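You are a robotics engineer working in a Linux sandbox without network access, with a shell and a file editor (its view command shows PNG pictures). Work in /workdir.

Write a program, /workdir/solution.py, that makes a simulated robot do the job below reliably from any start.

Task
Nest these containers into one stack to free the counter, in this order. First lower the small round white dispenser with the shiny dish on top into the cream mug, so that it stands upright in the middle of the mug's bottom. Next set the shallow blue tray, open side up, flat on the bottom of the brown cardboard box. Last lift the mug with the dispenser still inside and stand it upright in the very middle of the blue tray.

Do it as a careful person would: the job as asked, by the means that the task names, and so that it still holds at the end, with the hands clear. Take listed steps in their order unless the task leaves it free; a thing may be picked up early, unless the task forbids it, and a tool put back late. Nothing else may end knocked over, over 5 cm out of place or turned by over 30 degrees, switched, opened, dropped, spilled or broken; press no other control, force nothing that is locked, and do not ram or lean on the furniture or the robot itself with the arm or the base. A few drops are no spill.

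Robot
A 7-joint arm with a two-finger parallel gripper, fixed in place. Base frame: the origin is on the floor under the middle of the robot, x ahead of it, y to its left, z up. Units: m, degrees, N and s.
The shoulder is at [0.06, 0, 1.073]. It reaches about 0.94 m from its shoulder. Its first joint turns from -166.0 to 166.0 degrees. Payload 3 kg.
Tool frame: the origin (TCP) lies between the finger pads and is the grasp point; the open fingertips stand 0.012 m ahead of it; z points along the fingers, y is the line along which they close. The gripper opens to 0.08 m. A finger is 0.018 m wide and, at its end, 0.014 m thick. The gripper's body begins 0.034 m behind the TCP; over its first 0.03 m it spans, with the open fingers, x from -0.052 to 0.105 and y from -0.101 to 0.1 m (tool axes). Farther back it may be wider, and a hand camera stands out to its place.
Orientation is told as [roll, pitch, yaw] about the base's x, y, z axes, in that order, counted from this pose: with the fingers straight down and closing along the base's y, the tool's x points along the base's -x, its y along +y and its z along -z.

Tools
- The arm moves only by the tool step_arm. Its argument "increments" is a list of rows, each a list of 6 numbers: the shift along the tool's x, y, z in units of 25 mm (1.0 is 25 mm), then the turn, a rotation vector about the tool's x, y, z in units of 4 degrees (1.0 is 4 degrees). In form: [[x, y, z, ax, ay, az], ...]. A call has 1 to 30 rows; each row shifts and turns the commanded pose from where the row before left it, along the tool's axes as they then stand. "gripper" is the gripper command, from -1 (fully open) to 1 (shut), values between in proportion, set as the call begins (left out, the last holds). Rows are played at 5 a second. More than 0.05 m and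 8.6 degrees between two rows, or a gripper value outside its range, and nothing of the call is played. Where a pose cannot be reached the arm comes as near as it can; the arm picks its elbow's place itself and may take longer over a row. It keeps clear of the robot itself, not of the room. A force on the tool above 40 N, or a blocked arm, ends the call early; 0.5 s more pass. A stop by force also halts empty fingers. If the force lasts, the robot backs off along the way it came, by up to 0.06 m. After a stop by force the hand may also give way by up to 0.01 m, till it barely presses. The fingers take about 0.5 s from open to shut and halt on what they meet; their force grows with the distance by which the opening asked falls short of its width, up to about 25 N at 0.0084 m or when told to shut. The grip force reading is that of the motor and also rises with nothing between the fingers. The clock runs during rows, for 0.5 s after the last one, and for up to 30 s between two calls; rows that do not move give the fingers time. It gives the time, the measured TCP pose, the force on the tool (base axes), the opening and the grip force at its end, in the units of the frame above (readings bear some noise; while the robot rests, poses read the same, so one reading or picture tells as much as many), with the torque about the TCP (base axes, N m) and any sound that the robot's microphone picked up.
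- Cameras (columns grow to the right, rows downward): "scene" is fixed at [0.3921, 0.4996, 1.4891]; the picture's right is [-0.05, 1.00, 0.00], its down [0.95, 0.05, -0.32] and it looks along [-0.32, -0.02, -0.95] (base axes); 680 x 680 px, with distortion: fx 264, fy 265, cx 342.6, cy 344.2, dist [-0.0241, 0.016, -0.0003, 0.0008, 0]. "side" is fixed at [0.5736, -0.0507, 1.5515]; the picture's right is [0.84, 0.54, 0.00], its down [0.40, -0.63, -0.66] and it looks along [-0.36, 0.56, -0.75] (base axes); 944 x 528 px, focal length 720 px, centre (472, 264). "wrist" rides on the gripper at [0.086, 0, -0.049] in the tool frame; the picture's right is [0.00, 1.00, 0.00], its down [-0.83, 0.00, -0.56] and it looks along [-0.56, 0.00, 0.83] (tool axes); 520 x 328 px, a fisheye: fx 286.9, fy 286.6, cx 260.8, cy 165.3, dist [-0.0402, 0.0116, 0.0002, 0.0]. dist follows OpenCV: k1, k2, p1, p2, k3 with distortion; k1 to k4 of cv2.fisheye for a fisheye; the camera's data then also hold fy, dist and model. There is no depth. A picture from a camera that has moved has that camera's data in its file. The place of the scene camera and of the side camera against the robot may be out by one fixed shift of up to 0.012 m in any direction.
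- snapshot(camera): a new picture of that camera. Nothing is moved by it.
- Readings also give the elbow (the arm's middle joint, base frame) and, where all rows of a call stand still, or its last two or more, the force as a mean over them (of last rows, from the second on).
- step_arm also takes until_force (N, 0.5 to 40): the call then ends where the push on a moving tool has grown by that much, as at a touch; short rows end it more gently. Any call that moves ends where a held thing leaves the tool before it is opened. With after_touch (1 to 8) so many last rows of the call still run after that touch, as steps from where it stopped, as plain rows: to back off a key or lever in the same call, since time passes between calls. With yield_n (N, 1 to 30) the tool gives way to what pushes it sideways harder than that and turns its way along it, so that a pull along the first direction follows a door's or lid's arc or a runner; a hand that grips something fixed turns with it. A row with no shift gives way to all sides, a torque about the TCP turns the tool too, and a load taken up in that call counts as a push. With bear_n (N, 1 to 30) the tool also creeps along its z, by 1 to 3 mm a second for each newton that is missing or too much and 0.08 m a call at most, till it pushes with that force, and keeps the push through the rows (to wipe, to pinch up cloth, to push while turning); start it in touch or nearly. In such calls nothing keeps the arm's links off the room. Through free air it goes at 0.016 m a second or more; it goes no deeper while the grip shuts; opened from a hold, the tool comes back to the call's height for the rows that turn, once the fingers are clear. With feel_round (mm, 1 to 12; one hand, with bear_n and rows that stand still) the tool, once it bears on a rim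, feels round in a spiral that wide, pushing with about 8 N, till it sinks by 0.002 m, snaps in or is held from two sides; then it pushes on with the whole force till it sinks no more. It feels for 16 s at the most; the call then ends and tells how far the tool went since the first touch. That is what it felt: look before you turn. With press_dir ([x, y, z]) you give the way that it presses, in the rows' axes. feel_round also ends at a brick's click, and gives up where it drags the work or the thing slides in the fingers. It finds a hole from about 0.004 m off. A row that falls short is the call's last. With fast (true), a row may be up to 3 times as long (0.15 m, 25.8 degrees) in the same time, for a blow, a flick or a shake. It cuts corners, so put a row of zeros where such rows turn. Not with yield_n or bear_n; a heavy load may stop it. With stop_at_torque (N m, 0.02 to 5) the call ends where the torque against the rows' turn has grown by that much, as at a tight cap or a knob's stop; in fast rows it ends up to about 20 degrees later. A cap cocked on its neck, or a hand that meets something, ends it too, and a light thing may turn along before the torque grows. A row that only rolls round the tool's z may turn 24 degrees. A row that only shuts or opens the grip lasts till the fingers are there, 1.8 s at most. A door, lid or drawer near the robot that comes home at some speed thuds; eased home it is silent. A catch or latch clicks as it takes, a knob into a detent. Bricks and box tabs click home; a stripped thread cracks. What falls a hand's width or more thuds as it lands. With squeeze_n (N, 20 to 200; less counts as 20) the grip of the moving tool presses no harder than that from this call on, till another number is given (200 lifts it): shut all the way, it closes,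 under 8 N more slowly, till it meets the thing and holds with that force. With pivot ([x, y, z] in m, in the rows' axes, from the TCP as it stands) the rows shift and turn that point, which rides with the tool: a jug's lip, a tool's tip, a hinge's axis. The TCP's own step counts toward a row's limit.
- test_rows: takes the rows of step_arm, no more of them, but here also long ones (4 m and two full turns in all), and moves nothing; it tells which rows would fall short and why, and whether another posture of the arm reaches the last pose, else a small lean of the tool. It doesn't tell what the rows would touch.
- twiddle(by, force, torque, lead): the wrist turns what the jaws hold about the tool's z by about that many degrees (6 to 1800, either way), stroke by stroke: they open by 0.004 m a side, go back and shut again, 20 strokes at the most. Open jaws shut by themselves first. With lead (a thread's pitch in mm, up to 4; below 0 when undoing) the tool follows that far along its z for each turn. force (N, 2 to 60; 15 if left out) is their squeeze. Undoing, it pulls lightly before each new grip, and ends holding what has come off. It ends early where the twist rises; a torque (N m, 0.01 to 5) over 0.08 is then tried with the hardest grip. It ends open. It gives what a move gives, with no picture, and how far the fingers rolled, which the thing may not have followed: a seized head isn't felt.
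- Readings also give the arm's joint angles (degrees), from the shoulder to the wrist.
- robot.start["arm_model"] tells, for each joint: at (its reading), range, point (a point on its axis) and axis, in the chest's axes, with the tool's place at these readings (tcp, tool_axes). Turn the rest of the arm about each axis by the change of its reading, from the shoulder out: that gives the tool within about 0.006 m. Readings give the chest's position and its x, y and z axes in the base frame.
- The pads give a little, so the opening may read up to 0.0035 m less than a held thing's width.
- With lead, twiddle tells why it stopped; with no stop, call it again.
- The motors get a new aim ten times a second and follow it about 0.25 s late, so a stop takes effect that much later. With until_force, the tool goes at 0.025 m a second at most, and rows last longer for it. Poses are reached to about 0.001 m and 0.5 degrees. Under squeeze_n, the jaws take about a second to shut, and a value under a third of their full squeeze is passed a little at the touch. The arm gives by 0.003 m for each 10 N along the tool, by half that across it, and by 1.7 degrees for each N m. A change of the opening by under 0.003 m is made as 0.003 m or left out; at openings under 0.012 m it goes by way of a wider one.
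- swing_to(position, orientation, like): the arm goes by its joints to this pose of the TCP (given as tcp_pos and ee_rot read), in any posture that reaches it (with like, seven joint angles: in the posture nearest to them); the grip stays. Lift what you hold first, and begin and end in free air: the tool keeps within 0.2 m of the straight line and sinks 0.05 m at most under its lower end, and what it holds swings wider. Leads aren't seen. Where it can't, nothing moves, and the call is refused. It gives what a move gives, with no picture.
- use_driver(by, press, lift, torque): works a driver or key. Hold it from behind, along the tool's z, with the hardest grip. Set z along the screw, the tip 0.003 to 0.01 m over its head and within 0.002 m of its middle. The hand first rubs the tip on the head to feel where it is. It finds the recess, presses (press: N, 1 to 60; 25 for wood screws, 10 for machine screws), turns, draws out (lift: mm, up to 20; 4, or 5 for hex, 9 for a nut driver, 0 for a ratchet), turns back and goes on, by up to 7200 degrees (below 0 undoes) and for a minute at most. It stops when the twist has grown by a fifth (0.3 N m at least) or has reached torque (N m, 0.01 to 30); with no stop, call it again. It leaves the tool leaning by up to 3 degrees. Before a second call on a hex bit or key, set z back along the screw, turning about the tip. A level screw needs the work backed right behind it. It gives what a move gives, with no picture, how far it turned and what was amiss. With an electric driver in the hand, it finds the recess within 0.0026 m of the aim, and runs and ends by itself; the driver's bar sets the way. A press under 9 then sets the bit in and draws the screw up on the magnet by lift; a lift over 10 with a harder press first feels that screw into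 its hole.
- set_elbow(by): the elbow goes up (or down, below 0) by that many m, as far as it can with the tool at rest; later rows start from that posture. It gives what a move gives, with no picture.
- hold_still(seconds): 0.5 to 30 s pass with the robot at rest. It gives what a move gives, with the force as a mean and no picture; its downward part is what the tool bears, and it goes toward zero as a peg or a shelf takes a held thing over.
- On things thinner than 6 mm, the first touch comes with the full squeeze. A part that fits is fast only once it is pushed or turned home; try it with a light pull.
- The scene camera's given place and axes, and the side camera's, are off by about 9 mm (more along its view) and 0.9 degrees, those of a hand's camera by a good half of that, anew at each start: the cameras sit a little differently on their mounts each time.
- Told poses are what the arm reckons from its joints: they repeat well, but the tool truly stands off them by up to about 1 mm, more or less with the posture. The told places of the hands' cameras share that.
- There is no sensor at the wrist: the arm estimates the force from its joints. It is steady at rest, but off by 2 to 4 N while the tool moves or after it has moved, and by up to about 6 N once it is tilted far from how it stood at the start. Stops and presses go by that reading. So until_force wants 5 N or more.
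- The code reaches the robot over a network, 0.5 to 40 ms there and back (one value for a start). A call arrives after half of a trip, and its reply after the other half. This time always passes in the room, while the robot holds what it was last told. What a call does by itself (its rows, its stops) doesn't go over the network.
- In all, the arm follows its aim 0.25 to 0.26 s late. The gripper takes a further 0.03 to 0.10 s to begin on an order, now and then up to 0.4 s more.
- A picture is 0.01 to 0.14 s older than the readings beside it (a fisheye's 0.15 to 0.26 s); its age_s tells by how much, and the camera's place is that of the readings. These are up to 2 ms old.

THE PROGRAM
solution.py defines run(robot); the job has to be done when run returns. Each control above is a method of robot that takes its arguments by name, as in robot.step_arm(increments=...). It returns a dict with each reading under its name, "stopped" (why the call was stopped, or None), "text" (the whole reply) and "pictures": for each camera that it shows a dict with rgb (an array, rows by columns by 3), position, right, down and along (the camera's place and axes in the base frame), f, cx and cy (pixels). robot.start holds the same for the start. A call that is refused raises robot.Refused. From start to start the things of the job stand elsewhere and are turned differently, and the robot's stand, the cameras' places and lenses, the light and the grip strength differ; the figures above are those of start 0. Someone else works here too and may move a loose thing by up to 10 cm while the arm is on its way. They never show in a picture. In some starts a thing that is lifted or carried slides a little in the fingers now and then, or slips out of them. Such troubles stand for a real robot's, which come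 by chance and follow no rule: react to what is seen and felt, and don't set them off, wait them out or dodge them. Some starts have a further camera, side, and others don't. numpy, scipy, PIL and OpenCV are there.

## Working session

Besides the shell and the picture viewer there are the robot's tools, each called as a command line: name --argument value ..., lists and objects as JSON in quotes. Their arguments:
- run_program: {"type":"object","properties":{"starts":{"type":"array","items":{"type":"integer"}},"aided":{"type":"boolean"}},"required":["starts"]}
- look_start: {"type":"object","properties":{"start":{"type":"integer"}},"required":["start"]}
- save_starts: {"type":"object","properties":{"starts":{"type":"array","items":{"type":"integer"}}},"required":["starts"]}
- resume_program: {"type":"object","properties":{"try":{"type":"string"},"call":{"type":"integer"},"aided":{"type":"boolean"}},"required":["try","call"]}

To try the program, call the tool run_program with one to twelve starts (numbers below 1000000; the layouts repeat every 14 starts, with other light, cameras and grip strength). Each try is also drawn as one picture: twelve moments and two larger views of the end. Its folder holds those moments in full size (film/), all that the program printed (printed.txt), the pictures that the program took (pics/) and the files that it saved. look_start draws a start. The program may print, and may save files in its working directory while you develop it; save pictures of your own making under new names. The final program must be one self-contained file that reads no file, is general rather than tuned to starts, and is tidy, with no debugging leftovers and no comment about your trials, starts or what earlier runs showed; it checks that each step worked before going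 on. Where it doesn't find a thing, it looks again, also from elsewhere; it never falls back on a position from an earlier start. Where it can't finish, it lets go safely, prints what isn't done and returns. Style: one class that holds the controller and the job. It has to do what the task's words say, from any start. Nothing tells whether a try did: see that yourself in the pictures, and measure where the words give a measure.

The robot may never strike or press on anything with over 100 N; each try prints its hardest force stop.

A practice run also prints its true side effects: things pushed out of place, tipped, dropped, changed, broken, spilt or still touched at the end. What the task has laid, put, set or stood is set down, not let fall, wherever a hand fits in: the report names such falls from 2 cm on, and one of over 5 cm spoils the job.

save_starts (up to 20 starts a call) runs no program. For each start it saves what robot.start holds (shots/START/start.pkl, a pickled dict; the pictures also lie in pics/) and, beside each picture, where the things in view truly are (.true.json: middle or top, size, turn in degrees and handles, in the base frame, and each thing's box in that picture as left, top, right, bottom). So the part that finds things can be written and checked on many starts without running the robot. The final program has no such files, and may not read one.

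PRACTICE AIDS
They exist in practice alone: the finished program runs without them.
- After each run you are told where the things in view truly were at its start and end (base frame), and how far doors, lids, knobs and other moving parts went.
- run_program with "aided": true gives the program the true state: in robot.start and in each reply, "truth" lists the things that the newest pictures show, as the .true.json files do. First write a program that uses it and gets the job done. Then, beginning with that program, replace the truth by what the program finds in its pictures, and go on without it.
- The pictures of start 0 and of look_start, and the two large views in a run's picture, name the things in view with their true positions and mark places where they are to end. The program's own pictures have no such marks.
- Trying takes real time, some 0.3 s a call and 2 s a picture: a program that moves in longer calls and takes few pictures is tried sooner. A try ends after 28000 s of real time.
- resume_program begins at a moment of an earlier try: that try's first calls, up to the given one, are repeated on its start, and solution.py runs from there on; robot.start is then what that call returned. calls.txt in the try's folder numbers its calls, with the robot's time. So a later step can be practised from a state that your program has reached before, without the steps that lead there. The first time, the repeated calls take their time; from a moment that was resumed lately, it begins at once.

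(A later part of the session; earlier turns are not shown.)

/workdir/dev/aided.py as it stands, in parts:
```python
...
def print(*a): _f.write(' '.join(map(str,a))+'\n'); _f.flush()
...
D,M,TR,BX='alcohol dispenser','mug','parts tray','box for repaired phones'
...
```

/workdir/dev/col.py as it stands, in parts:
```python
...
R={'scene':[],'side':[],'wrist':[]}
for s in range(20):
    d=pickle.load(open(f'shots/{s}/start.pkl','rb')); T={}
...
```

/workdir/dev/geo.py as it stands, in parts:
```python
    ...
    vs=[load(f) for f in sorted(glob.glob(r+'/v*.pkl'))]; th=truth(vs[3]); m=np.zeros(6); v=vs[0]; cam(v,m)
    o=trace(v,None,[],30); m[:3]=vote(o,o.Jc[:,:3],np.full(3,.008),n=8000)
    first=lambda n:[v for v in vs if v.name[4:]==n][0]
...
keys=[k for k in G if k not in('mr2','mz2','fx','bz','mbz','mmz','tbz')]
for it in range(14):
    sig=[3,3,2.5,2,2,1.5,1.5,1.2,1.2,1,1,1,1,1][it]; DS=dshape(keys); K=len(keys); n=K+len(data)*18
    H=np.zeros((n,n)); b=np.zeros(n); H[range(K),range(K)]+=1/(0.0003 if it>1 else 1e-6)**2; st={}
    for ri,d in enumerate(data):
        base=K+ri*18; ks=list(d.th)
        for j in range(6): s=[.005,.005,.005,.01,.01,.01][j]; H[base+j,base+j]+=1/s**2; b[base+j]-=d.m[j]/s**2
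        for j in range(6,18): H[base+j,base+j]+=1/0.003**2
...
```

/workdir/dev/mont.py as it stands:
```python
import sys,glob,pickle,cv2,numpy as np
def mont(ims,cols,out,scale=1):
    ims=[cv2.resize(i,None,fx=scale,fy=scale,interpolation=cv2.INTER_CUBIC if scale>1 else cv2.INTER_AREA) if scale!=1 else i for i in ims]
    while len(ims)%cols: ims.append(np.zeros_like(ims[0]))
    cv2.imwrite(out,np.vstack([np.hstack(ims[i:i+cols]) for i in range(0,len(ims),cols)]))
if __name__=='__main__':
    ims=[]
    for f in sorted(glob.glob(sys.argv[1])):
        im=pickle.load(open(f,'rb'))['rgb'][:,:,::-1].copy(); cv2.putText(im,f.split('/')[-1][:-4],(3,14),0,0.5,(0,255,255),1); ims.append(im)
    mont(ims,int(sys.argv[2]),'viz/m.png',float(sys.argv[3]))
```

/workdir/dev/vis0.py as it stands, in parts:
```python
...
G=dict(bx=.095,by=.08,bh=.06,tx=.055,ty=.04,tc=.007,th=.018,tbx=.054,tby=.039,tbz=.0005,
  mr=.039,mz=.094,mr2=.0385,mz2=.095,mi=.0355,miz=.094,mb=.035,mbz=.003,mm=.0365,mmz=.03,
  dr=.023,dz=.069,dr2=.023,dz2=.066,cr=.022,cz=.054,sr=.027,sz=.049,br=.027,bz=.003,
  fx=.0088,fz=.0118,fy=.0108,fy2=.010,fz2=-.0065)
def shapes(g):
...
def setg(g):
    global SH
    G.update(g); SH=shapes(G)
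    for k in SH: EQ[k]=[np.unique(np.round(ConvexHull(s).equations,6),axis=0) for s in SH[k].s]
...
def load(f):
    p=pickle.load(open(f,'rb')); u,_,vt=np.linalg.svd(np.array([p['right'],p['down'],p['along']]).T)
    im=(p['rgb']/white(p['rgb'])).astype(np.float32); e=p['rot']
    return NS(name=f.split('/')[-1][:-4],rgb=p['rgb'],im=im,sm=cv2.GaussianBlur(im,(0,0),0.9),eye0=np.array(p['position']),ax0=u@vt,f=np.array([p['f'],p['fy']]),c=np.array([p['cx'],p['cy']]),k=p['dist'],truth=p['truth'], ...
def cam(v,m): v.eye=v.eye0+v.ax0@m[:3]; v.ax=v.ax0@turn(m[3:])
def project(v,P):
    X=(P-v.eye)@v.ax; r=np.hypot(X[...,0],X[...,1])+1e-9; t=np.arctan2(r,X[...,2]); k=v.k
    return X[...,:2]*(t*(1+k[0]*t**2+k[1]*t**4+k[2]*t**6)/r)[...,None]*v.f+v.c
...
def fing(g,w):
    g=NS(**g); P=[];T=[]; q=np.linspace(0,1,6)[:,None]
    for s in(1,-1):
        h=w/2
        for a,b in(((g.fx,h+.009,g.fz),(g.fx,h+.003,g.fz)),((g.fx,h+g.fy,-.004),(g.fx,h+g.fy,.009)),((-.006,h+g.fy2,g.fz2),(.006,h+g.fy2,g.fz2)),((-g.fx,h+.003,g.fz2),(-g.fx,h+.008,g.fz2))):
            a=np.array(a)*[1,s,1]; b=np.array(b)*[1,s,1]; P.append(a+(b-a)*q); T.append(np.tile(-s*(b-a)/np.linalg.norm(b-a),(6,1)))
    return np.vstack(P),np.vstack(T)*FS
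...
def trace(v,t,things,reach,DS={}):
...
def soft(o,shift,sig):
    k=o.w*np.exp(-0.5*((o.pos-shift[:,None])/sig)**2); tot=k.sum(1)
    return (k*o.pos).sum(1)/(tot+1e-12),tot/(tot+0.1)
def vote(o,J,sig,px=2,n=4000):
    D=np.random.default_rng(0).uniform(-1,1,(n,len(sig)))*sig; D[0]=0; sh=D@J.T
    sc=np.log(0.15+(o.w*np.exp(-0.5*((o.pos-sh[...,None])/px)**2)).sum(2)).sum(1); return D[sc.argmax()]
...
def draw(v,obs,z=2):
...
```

```bash
cd /workdir && python3 - <<'E'
import sys; sys.path.insert(0,'dev')
from vis0 import *
from mont import mont
ims=[]
for r in [f'runs/005_start{s}' for s in(0,1,3,4)]+[f'runs/006_start{s}' for s in(8,12)]:
    v=load(sorted(glob.glob(r+'/v*.pkl'))[0]); cam(v,np.zeros(6))
    P,T=fing(G,v.w); u=project(v,v.tcp+P@v.R.T)
    im=cv2.resize(v.rgb[:,:,::-1],None,fx=2,fy=2,interpolation=cv2.INTER_CUBIC)
    for q in u: cv2.circle(im,tuple(np.round((q+.5)*2).astype(int).tolist()),2,(0,0,255),-1)
    ims.append(im[150:,:]); print(u[[0,5,6,11,12,17,18,23]].round())
mont(ims,2,'viz/m.png',0.9)
E
```

```text
[[393. 245.]
 [379. 246.]
 [410. 278.]
 [400. 250.]
 [396. 305.]
 [408. 288.]
 [377. 311.]
 [389. 309.]]
[[393. 243.]
 [378. 244.]
 [410. 276.]
 [399. 248.]
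 [395. 304.]
 [407. 287.]
 [376. 310.]
 [388. 308.]]
[[394. 245.]
 [379. 246.]
 [411. 278.]
 [400. 250.]
 [396. 305.]
 [408. 288.]
 [377. 311.]
 [389. 309.]]
[[393. 245.]
 [378. 246.]
 [410. 278.]
 [399. 250.]
 [395. 305.]
 [407. 289.]
 [376. 311.]
 [388. 309.]]
[[392. 244.]
 [378. 245.]
 [409. 277.]
 [398. 249.]
 [394. 304.]
 [406. 288.]
 [375. 310.]
 [387. 308.]]
[[392. 245.]
 [378. 247.]
 [410. 279.]
 [399. 251.]
 [395. 306.]
 [407. 289.]
 [376. 312.]
 [388. 310.]]
```

View /workdir/viz/m.png

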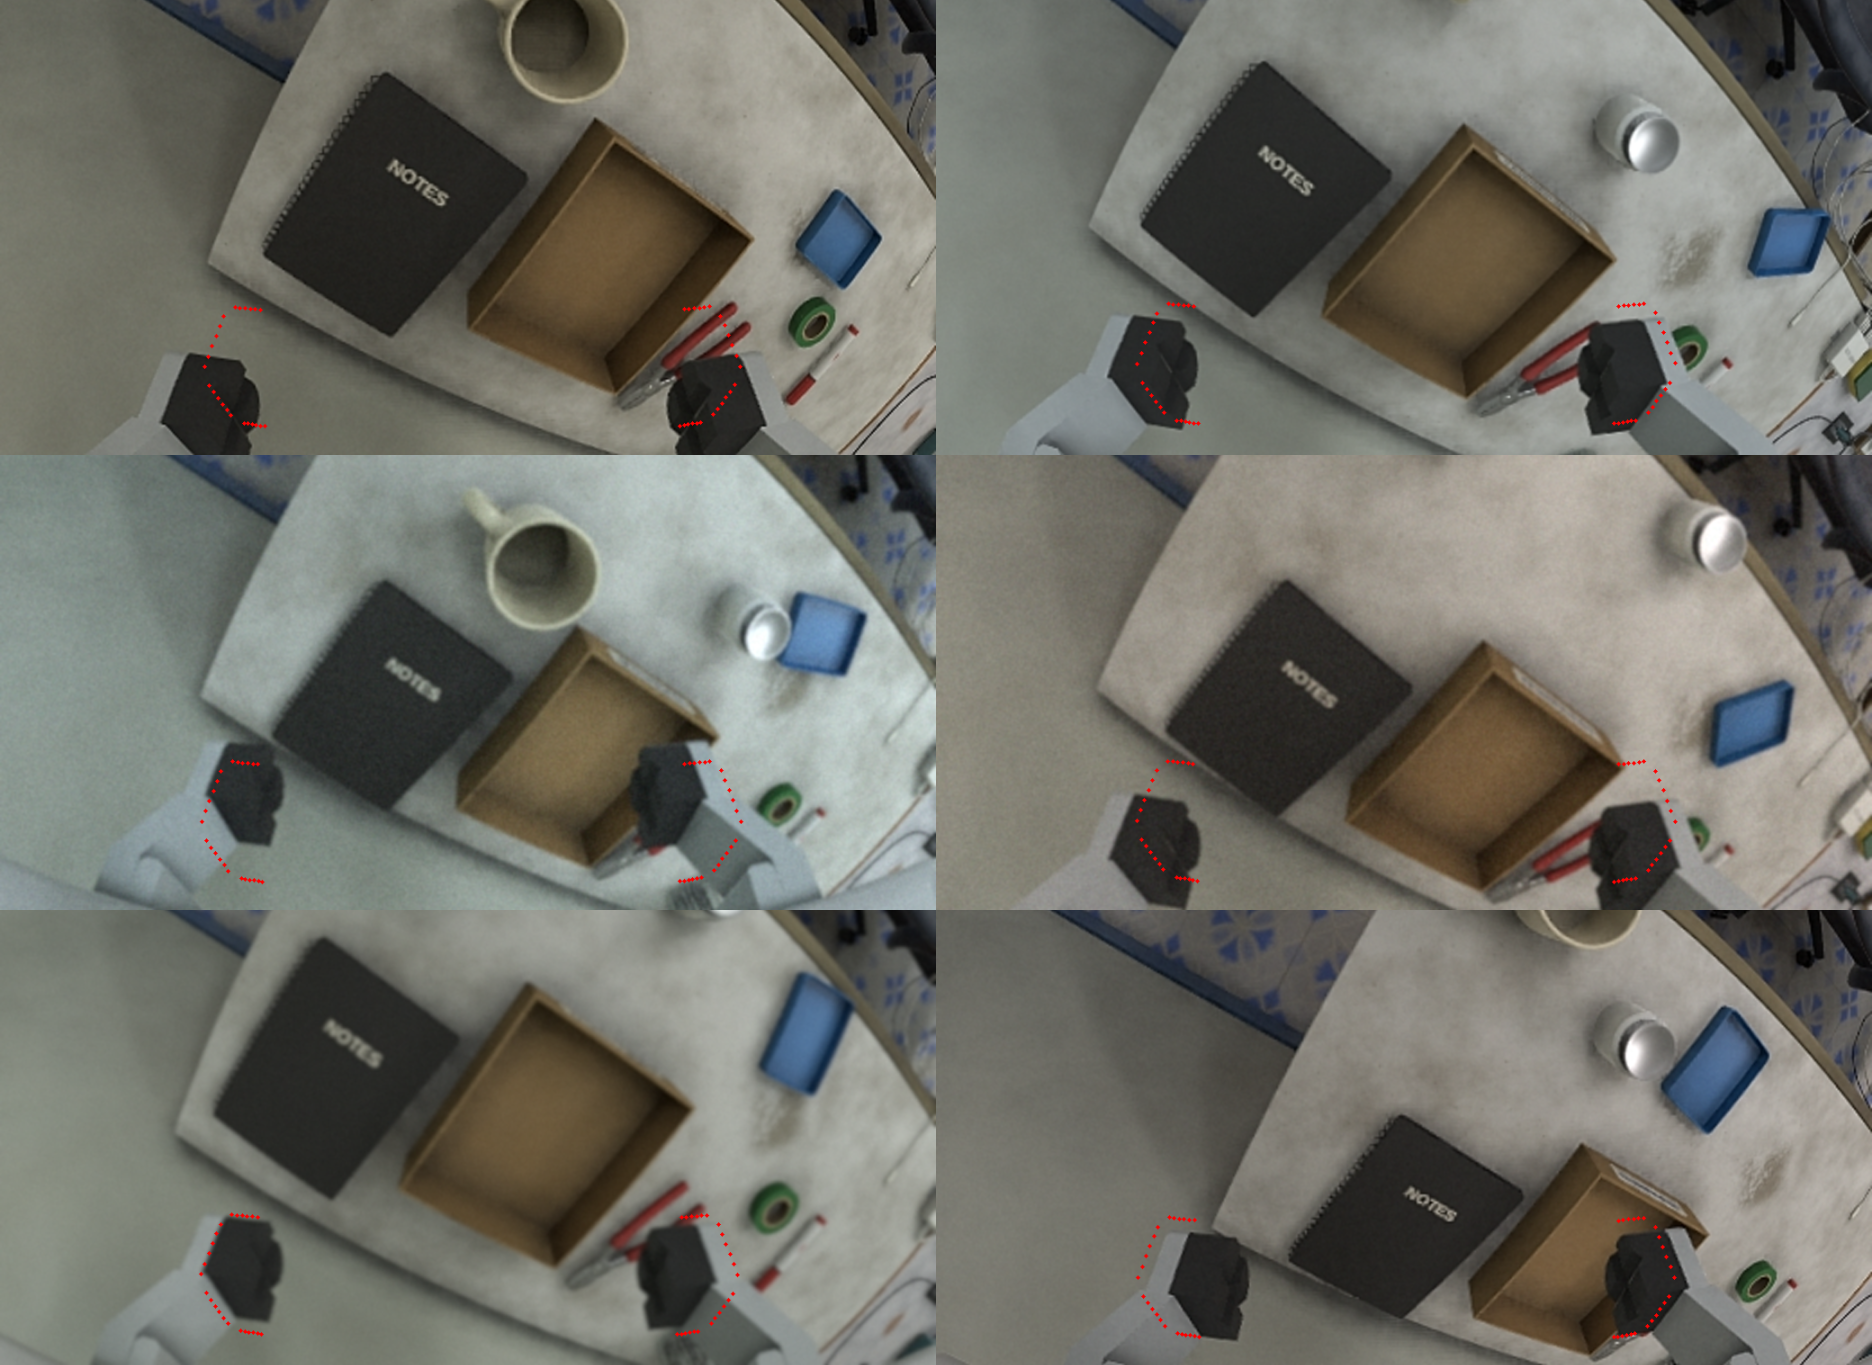

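```bash
cd /workdir && python3 - <<'E'
import sys; sys.path.insert(0,'dev')
import vis0
from vis0 import *
from mont import mont
np.set_printoptions(precision=2,suppress=True,linewidth=200)
ims=[]
for r in [f'runs/005_start{s}' for s in(0,1,3,4)]+[f'runs/006_start{s}' for s in(8,12)]:
    v=load(sorted(glob.glob(r+'/v*.pkl'))[0]); m=np.zeros(6); cam(v,m)
    o=trace(v,None,[],40); m[:3]=vote(o,o.Jc[:,:3],np.full(3,.012),n=20000,px=3); print(m*1000); cam(v,m); o=trace(v,None,[],8)
    im=cv2.resize(v.rgb[:,:,::-1],None,fx=2,fy=2,interpolation=cv2.INTER_CUBIC)
    for q,n in zip(o.u,o.n):
        a=tuple(np.round((q+.5)*2).astype(int).tolist()); b=tuple(np.round((q+.5+4*n)*2).astype(int).tolist())
        cv2.circle(im,a,2,(0,0,255),-1); cv2.line(im,a,b,(0,255,0))
    ims.append(im[350:,:])
mont(ims,2,'viz/m.png',0.9)
E
```

```text
[  4.78   8.84 -11.52   0.     0.     0.  ]
[4.27 7.79 5.39 0.   0.   0.  ]
[ 4.55  7.4  11.91  0.    0.    0.  ]
[-10.06  -0.16  -8.11   0.     0.     0.  ]
[2.12 1.52 4.45 0.   0.   0.  ]
[-5.37 -0.95  8.23  0.    0.    0.  ]
```

View /workdir/viz/m.png

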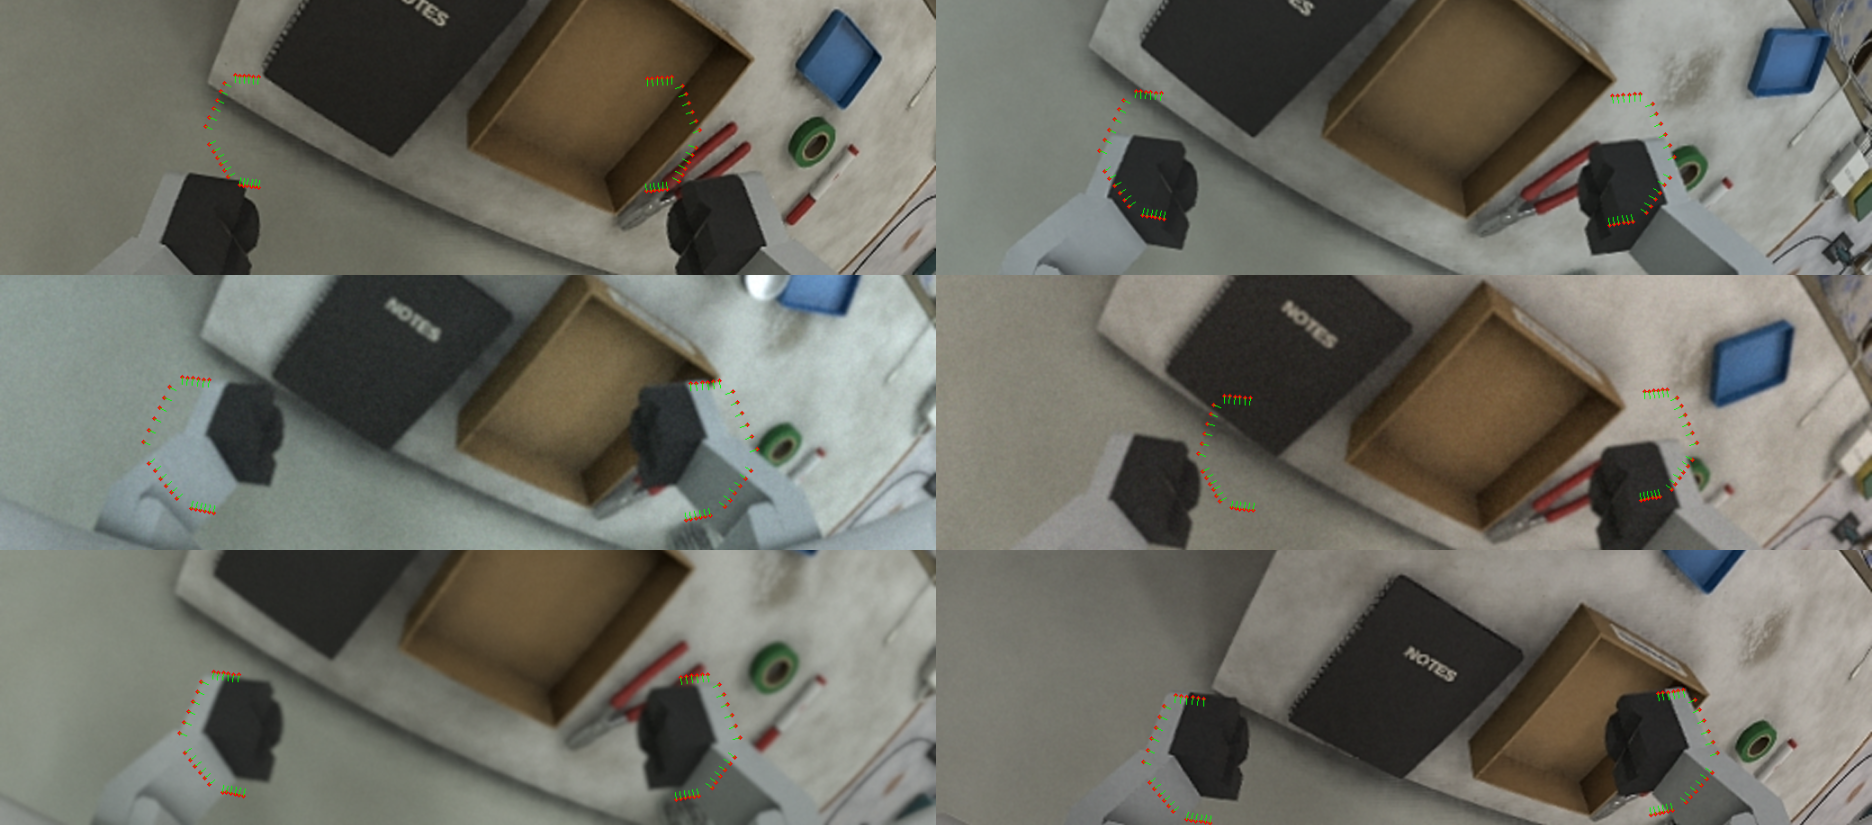

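```bash
cd /workdir && sed -i 's/^FS=1/FS=-1/' dev/vis0.py && cat >> dev/vis0.py <<'E'
def coarse(vs):
    g=np.arange(-.012,.0121,.001); D=np.stack(np.meshgrid(g,g,g),-1).reshape(-1,3); sc=0
    for v in vs:
        cam(v,np.zeros(6)); o=trace(v,None,[],3); u=project(v,o.P-(D@v.ax.T)[:,None]); gray=v.sm.mean(2)
        f=lambda q:cv2.remap(gray,q[...,0].astype(np.float32),q[...,1].astype(np.float32),cv2.INTER_LINEAR,borderMode=cv2.BORDER_REPLICATE)
        a,b=f(u+2.5*o.n),f(u-2.5*o.n); sc=sc+np.clip((a-b)/(a+b),-.3,.3).mean(1)
    return D[sc.argmax()]
E
python3 - <<'E'
import re
s=open('/workdir/dev/geo.py').read()
s=s.replace("o=trace(v,None,[],30); m[:3]=vote(o,o.Jc[:,:3],np.full(3,.008),n=8000)","m[:3]=coarse(vs[:2]); print(m*1000)")
open('/workdir/dev/geo.py','w').write(s)
E
time python3 dev/geo.py 0
```

```text
[ 1. -6. 12.  0.  0.  0.]
[ 4. -2.  2.  0.  0.  0.]
[  4.   2. -11.   0.   0.   0.]
[ 3. -5.  7.  0.  0.  0.]
[-3.  0. -1.  0.  0.  0.]
[ 2. -2. -7.  0.  0.  0.]
[-5. -4. -5.  0.  0.  0.]
[-1. -3.  5.  0.  0.  0.]
('box', 0) 5173 supp 0.99 mean -0.01 rms 0.40
('tray', 0) 3392 supp 0.98 mean -0.03 rms 0.45
('mug', 0) 3966 supp 0.92 mean -0.01 rms 0.63
('mug', 1) 3330 supp 0.85 mean -0.03 rms 0.69
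('dispenser', 0) 2107 supp 0.92 mean -0.01 rms 0.74
('dispenser', 1) 2162 supp 0.86 mean 0.00 rms 0.70
('dispenser', 2) 1148 supp 0.87 mean -0.01 rms 0.66
(None, 0) 1920 supp 0.85 mean -0.02 rms 0.79
{'bx': 99.64, 'by': 84.76, 'bh': 60.44, 'tx': 55.03, 'ty': 39.99, 'tc': 8.26, 'th': 17.86, 'tbx': 54.16, 'tby': 39.09, 'tbz': 0.5, 'mr': 39.83, 'mz': 94.48, 'mr2': 38.5, 'mz2': 95.0, 'mi': 36.21, 'miz': 94.97, 'mb': 37.57, 'mbz': 3.0, 'mm': 38.79, 'mmz': 30.0, 'dr': 23.82, 'dz': 69.28, 'dr2': 22.51, 'dz2': 65.83, 'cr': 24.0, 'cz': 55.27, 'sr': 28.11, 'sz': 50.67, 'br': 27.87, 'bz': 3.0, 'fx': 8.8, 'fz': 9.4, 'fy': 9.43, 'fy2': 8.53, 'fz2': -5.77}
[ 1.46 -3.04 15.48] [0.41 0.09 0.04] [ 0.13  0.18 -0.5   0.05 -0.63 -1.08  0.9  -0.29]
[3.83 0.77 5.78] [0.07 0.24 0.08] [-0.4   0.28 -0.71  0.32  1.22  0.87 -0.24  0.65]
[ 3.41  3.83 -7.07] [-0.2   0.01  0.19] [ 1.09  0.36  0.82  0.78  0.39 -0.38  0.58  0.8 ]
[ 1.85 -2.72  9.01] [ 0.35  0.13 -0.59] [ 0.43  1.32 -0.68  0.37  0.45  0.89  0.11  0.65]
[-2.3   1.21  2.37] [-0.46 -0.2  -0.13] [ 0.2   0.66 -0.21  1.03 -0.15  1.37  0.09  0.98]
[ 1.99 -0.96 -2.91] [-0.46 -0.1  -0.59] [ 0.29 -0.32 -0.38 -0.03 -1.14 -1.05 -0.38  0.44]
[-5.14 -1.84 -1.56] [-0.06 -0.17 -0.27] [-0.35 -0.29 -0.51 -0.43  0.29 -0.7  -0.31  0.07]
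[-0.79 -1.81  8.46] [-0.6   0.24  0.15] [-0.23  0.05 -1.42 -0.79 -0.71  0.22 -0.08 -0.26]
real	0m25.003s
user	0m42.971s
sys	0m1.457s
```

View /workdir/viz/m.png

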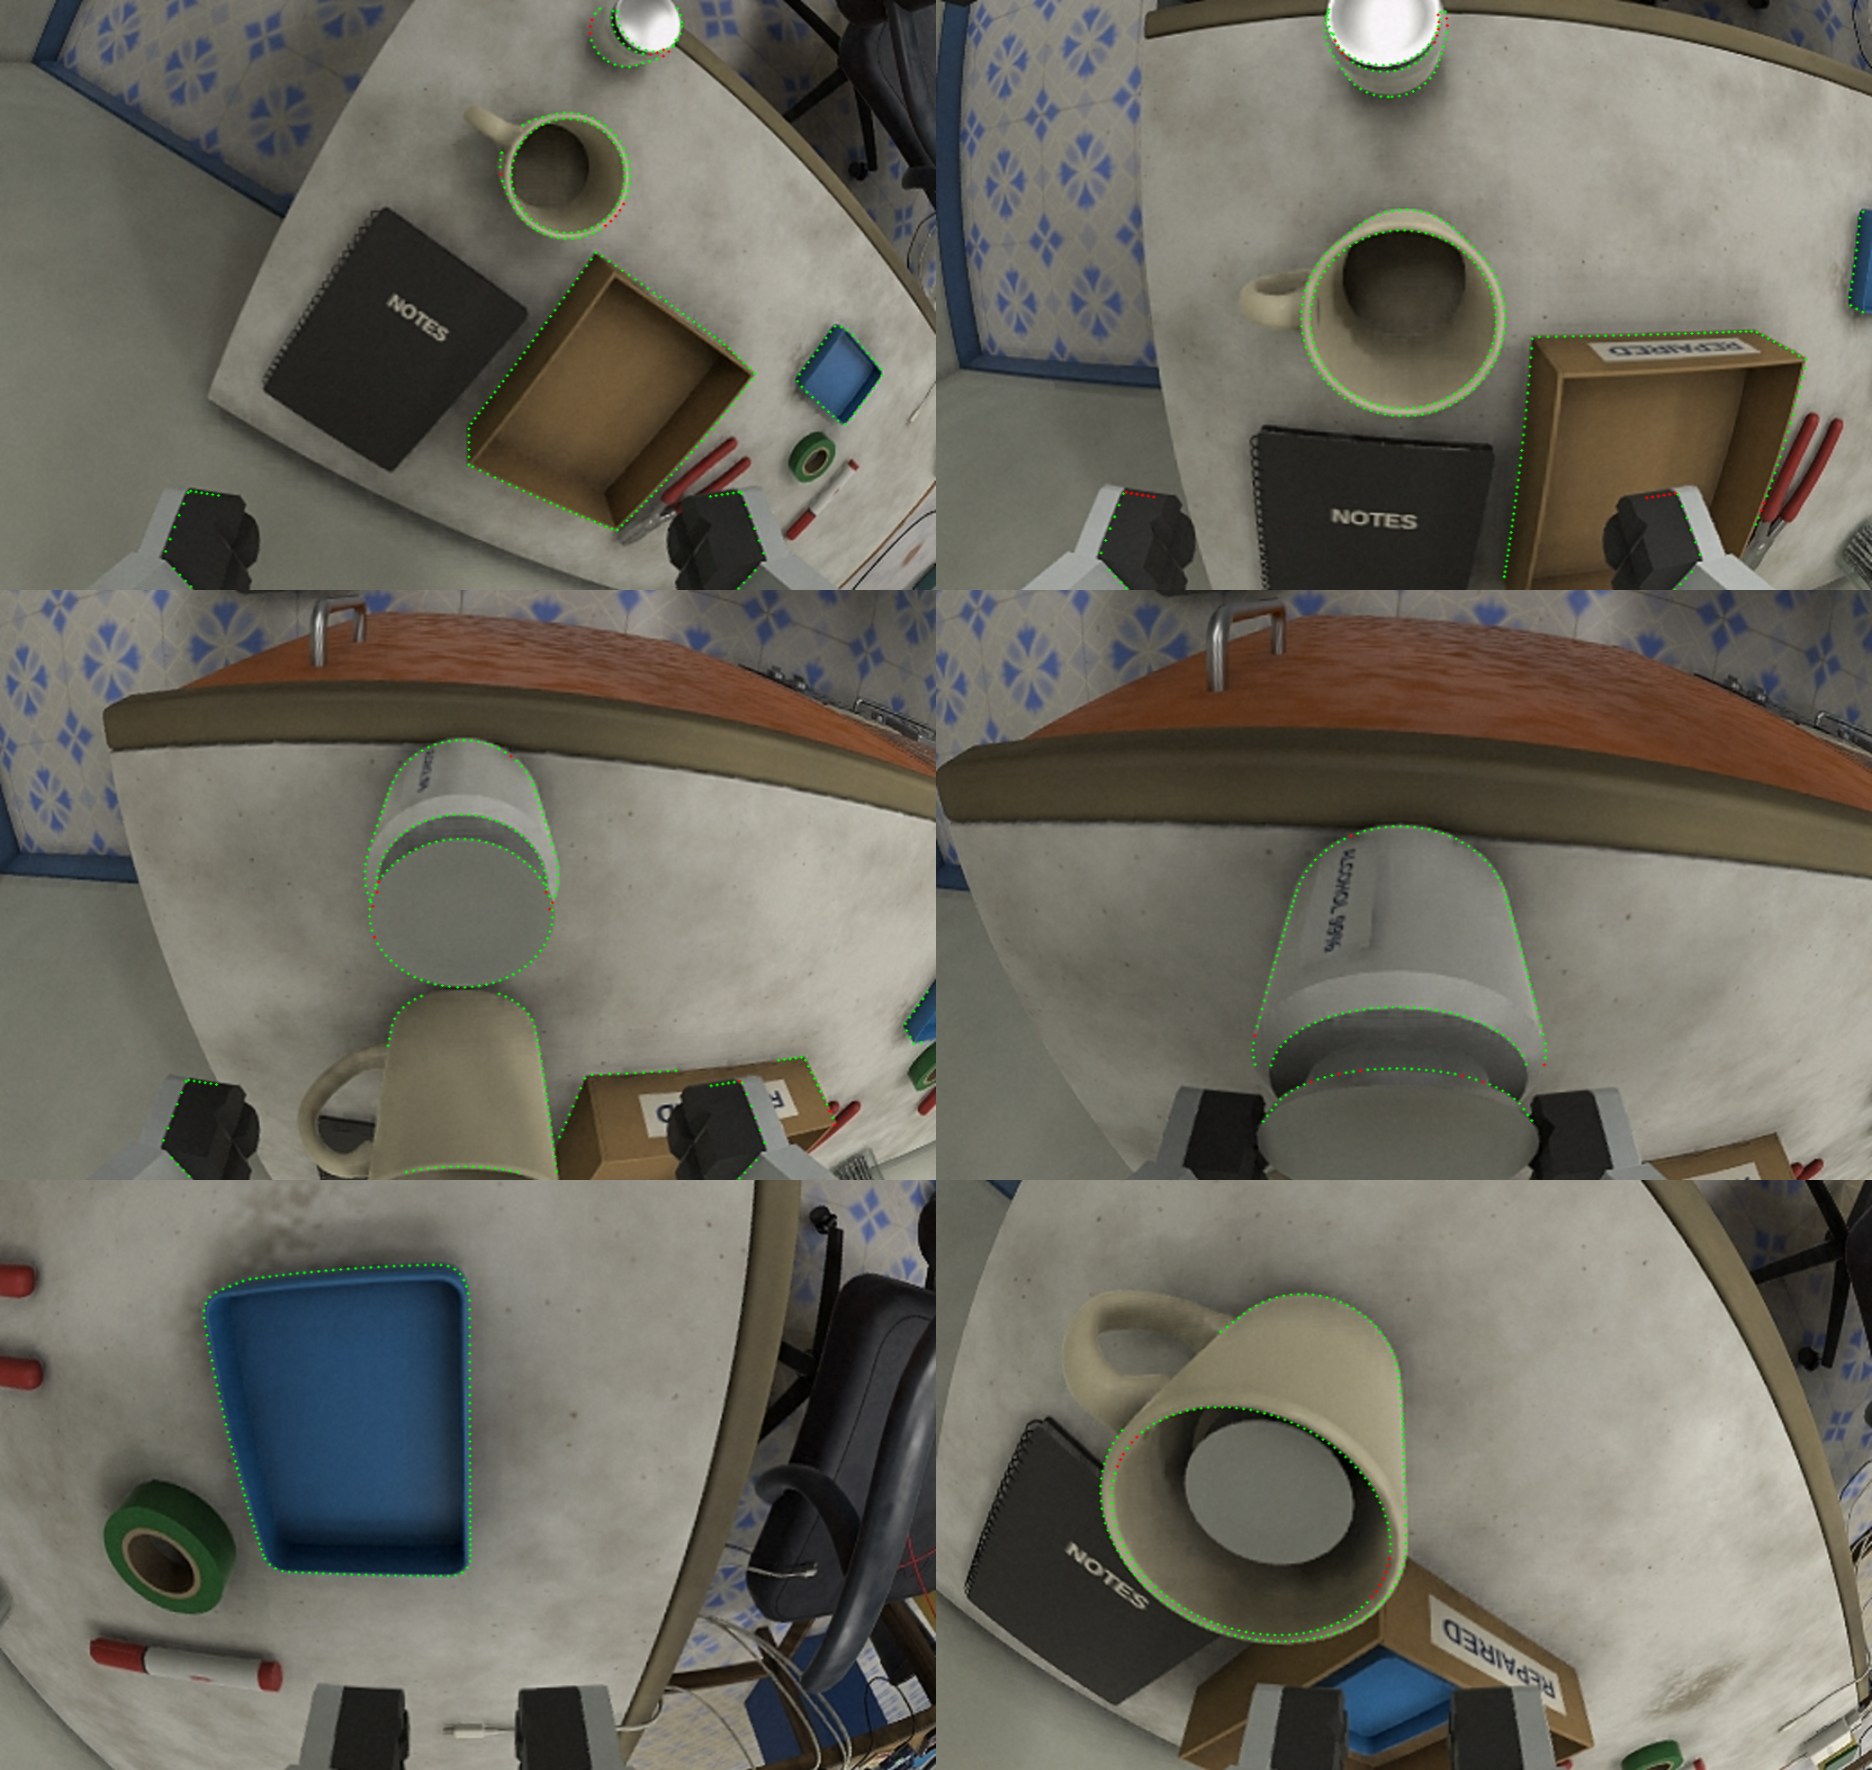

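```bash
cd /workdir && python3 - <<'E'
import sys,json; sys.path.insert(0,'dev')
import vis0
from vis0 import *
from mont import mont
setg(json.load(open('dev/G.json')))
ims=[]
for r,m in (('runs/005_start1',[3.83,0.77,5.78,0.07,0.24,0.08]),('runs/006_start12',[-5.14,-1.84,-1.56,-0.06,-0.17,-0.27]),('runs/005_start5',[-2.3,1.21,2.37,-0.46,-0.2,-0.13])):
    v=load(sorted(glob.glob(r+'/v*.pkl'))[4]); m=np.array(m); cam(v,np.r_[m[:3]/1000,np.radians(m[3:])])
    o=trace(v,None,[],8); v.rgb=(255*(v.rgb/255.)**0.6).astype(np.uint8)
    im=draw(v,[o],6); ims+= [im[230*6:,70*6:170*6],im[230*6:,350*6:450*6]]
mont([ims[i] for i in(0,2,4,1,3,5)],3,'viz/m.png',1)
E
```

```text
(no output)
```

View /workdir/viz/m.png

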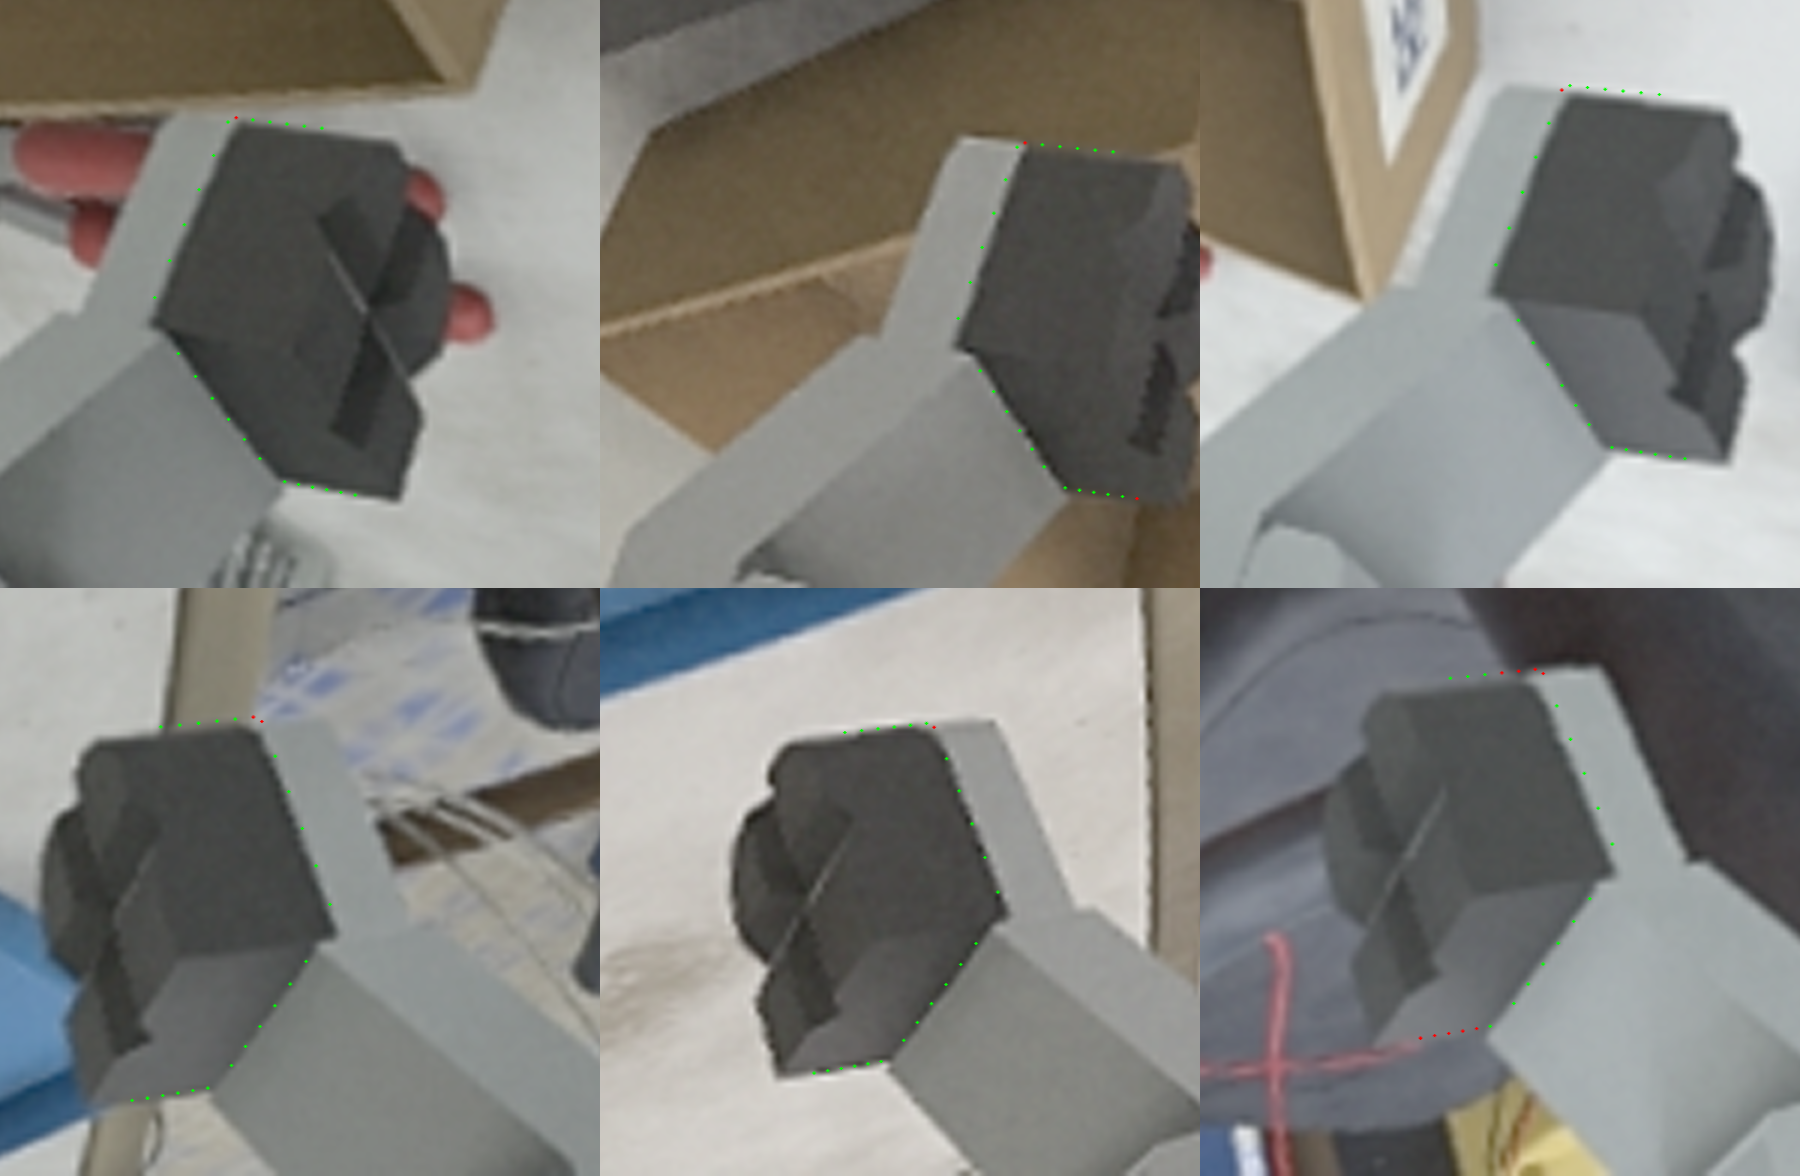

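```bash
cd /workdir && python3 - <<'E'
s=open('dev/vis0.py').read()
s=s.replace("fx=.0088,fz=.0118,fy=.0108,fy2=.010,fz2=-.0065)","fx=.0088,fz=.009,fy=.0094,fyb=.0094,fy2=.0085,fy2b=.0085,fz2=-.0065,fx2=.0088)")
s=s.replace("(((g.fx,h+.009,g.fz),(g.fx,h+.003,g.fz)),((g.fx,h+g.fy,-.004),(g.fx,h+g.fy,.009)),((-.006,h+g.fy2,g.fz2),(.006,h+g.fy2,g.fz2)),((-g.fx,h+.003,g.fz2),(-g.fx,h+.008,g.fz2)))",
 "(((g.fx,h+.007,g.fz),(g.fx,h+.002,g.fz)),((g.fx,h+g.fyb,-.005),(g.fx,h+g.fy,.006)),((-.006,h+g.fy2b,g.fz2),(.006,h+g.fy2,g.fz2)),((-g.fx2,h+.002,g.fz2),(-g.fx2,h+.007,g.fz2)))")
open('dev/vis0.py','w').write(s)
s=open('dev/geo.py').read()
s=s.replace("'tbz')]","'tbz','fz2')]").replace("if it>1 else 1e-6","if it>0 else 1e-6").replace("range(14)","range(20)").replace("1,1,1,1,1][it]","1,1,1,1,1,1,1,1,1,1,1][it]").replace(".005,.005,.005,.01",".003,.003,.008,.01")
open('dev/geo.py','w').write(s)
s=open('dev/vis0.py').read()
s=s.replace("g=np.arange(-.012,.0121,.001); D=np.stack(np.meshgrid(g,g,g),-1).reshape(-1,3)","g=np.arange(-.010,.0101,.0007); D=np.stack(np.meshgrid(g,g,2*g),-1).reshape(-1,3)")
open('dev/vis0.py','w').write(s)
E
time python3 dev/geo.py 5
```

```text
[ 1.2 -2.3 15.   0.   0.   0. ]
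[4.  0.5 5.2 0.  0.  0. ]
[ 4.   4.  -8.8  0.   0.   0. ]
[ 2.6 -3.7  8.   0.   0.   0. ]
[-2.3  1.9  1.   0.   0.   0. ]
[ 2.6 -0.2 -4.6  0.   0.   0. ]
[-5.1 -2.3 -3.2  0.   0.   0. ]
[-0.9 -0.9  6.6  0.   0.   0. ]
('box', 0) 5176 supp 0.99 mean -0.01 rms 0.39
('tray', 0) 3392 supp 0.98 mean -0.03 rms 0.45
('mug', 0) 4002 supp 0.92 mean -0.01 rms 0.63
('mug', 1) 3329 supp 0.85 mean -0.03 rms 0.70
('dispenser', 0) 2107 supp 0.93 mean -0.01 rms 0.73
('dispenser', 1) 2173 supp 0.87 mean 0.00 rms 0.70
('dispenser', 2) 1153 supp 0.89 mean -0.01 rms 0.66
(None, 0) 1920 supp 0.86 mean -0.01 rms 0.80
{'bx': 99.63, 'by': 84.75, 'bh': 60.44, 'tx': 55.03, 'ty': 39.99, 'tc': 8.27, 'th': 17.84, 'tbx': 54.16, 'tby': 39.09, 'tbz': 0.5, 'mr': 39.84, 'mz': 94.42, 'mr2': 38.5, 'mz2': 95.0, 'mi': 36.21, 'miz': 94.91, 'mb': 37.58, 'mbz': 3.0, 'mm': 38.78, 'mmz': 30.0, 'dr': 23.85, 'dz': 69.08, 'dr2': 22.14, 'dz2': 65.05, 'cr': 23.98, 'cz': 55.09, 'sr': 28.1, 'sz': 50.77, 'br': 27.88, 'bz': 3.0, 'fx': 8.8, 'fz': 9.45, 'fy': 9.45, 'fyb': 9.51, 'fy2': 7.59, 'fy2b': 7.66, 'fz2': -6.5, 'fx2': 7.0}
[ 1.45 -3.04 15.46] [0.4  0.09 0.04] [ 0.14  0.17 -0.48  0.05 -0.6  -1.08  0.95 -0.27]
[3.82 0.69 5.84] [0.05 0.24 0.08] [-0.38  0.27 -0.67  0.31  1.24  0.85 -0.18  0.75]
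[ 3.39  3.71 -6.94] [-0.21  0.01  0.19] [ 1.06  0.31  0.85  0.72  0.37 -0.43  0.6   0.79]
[ 1.83 -2.82  9.03] [ 0.32  0.12 -0.6 ] [ 0.45  1.32 -0.65  0.39  0.48  0.87  0.13  0.77]
[-2.29  1.11  2.45] [-0.48 -0.2  -0.13] [ 0.19  0.65 -0.22  1.04 -0.15  1.36  0.07  1.03]
[ 1.96 -1.04 -2.83] [-0.47 -0.1  -0.59] [ 0.26 -0.34 -0.38 -0.07 -1.15 -1.08 -0.37  0.5 ]
[-5.12 -1.93 -1.47] [-0.08 -0.17 -0.26] [-0.36 -0.3  -0.51 -0.43  0.28 -0.7  -0.27  0.14]
[-0.73 -1.66  8.25] [-0.53  0.24  0.15] [-0.38  0.01 -1.61 -0.81 -0.72  0.28 -0.39 -0.45]
real	0m36.147s
user	1m3.348s
sys	0m1.688s
```

```bash
cd /workdir && cat >> dev/geo.py <<'E'
for d in data:
    for v in d.vs[:3]:
        cam(v,d.m); o=trace(v,None,[],8); r,c=soft(o,np.zeros(len(o.u)),2.0); print(v.name,v.w,(r*c).reshape(8,6).sum(1)/(c.reshape(8,6).sum(1)+1e-9),((v.eye0-v.tcp)@v.R*1000))
E
python3 dev/geo.py 5 | tail -24
```

```text
v01_survey 0.0801 [ 1.22  0.13 -0.21 -0.37  1.49  1.42  0.27  0.2 ] [ 86.83  -0.21 -50.16]
v02_survey 0.0801 [ 2.97  1.21 -0.47 -0.42  1.95 -0.56 -1.54  1.09] [ 86.57   0.39 -49.71]
v03_mug 0.0801 [ 2.69  0.16 -0.73 -0.39  2.24  1.38 -0.28  0.23] [ 86.87  -0.16 -49.79]
v01_survey 0.0799 [-0.47 -0.15  0.64  0.8  -0.16 -0.19 -0.03  0.04] [ 85.93   0.19 -50.31]
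v02_survey 0.0799 [-0.24  0.5   0.32  3.82  1.09  0.3  -0.73 -1.02] [ 86.25   0.21 -50.16]
v03_mug 0.0799 [ 1.62  0.3  -0.49 -1.03  1.75  0.69 -1.03 -1.64] [ 86.34   0.09 -49.78]
v01_survey 0.08 [-1.43 -0.99 -0.84  0.74  0.03 -0.09 -0.6  -0.79] [ 86.07  -0.27 -49.79]
v02_survey 0.08 [-0.83 -0.88 -0.14  0.63 -0.8  -0.06  0.09  0.08] [ 86.12  -0.31 -50.15]
v03_mug 0.08 [-0.51 -0.25  0.09  0.38 -0.47 -0.63 -0.47 -0.11] [ 86.17   0.18 -50.02]
v01_survey 0.08 [ 0.84  0.62  0.29 -6.43 -0.07 -0.68 -0.27 -0.26] [ 86.18   0.38 -50.02]
v02_survey 0.08 [-0.85 -0.28  0.92 -5.41 -0.82 -0.03  0.76  0.35] [ 86.04   0.07 -50.47]
v03_mug 0.08 [ 1.3   0.99  0.23 -4.69  0.77 -0.14 -0.49 -0.67] [ 86.51   0.51 -49.78]
v01_survey 0.08 [ 0.26  0.67  0.07 -0.5   0.09 -1.88 -1.37 -0.32] [ 85.94   0.08 -50.27]
v02_survey 0.08 [-0.68  0.13  0.4  -0.8  -0.32 -0.98 -0.26  0.18] [ 86.04  -0.34 -50.61]
v03_mug 0.08 [-1.71  0.8   0.43 -0.2   0.11 -1.71 -1.1  -0.1 ] [ 86.06   0.12 -50.32]
v01_survey 0.08 [ 0.24  0.05  0.4   0.06 -0.05  0.01 -0.14 -0.3 ] [ 86.39   0.28 -50.23]
v02_survey 0.08 [ 0.14  0.14  0.25 -1.45 -0.23 -0.01 -0.3  -0.61] [ 86.37   0.31 -50.24]
v03_mug 0.08 [ 0.99  0.14 -0.41 -0.77  1.25  0.84 -0.49 -1.29] [ 86.69   0.12 -49.98]
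v01_survey 0.08 [0.18 0.62 0.27 0.74 0.77 0.43 0.58 0.16] [ 86.69   0.16 -50.07]
v02_survey 0.08 [-0.67  0.21  0.6   0.34 -0.3   0.34  0.88  0.51] [ 86.65   0.13 -50.03]
v03_mug 0.08 [ 0.62  0.16  0.15  0.45  0.6   0.83  0.72 -0.09] [ 86.74  -0.09 -49.97]
v01_survey 0.0801 [-0.2   1.14  1.65  1.02 -1.24 -0.17  1.27  1.7 ] [ 86.28   0.14 -50.57]
v02_survey 0.0801 [-0.83  0.8   1.68  0.69  1.11 -1.02  0.78  1.48] [ 85.9    0.14 -50.47]
v03_mug 0.0801 [ 0.93  2.36  1.24 -0.05  0.4  -0.44 -0.12  0.27] [ 86.55   0.55 -50.11]
```

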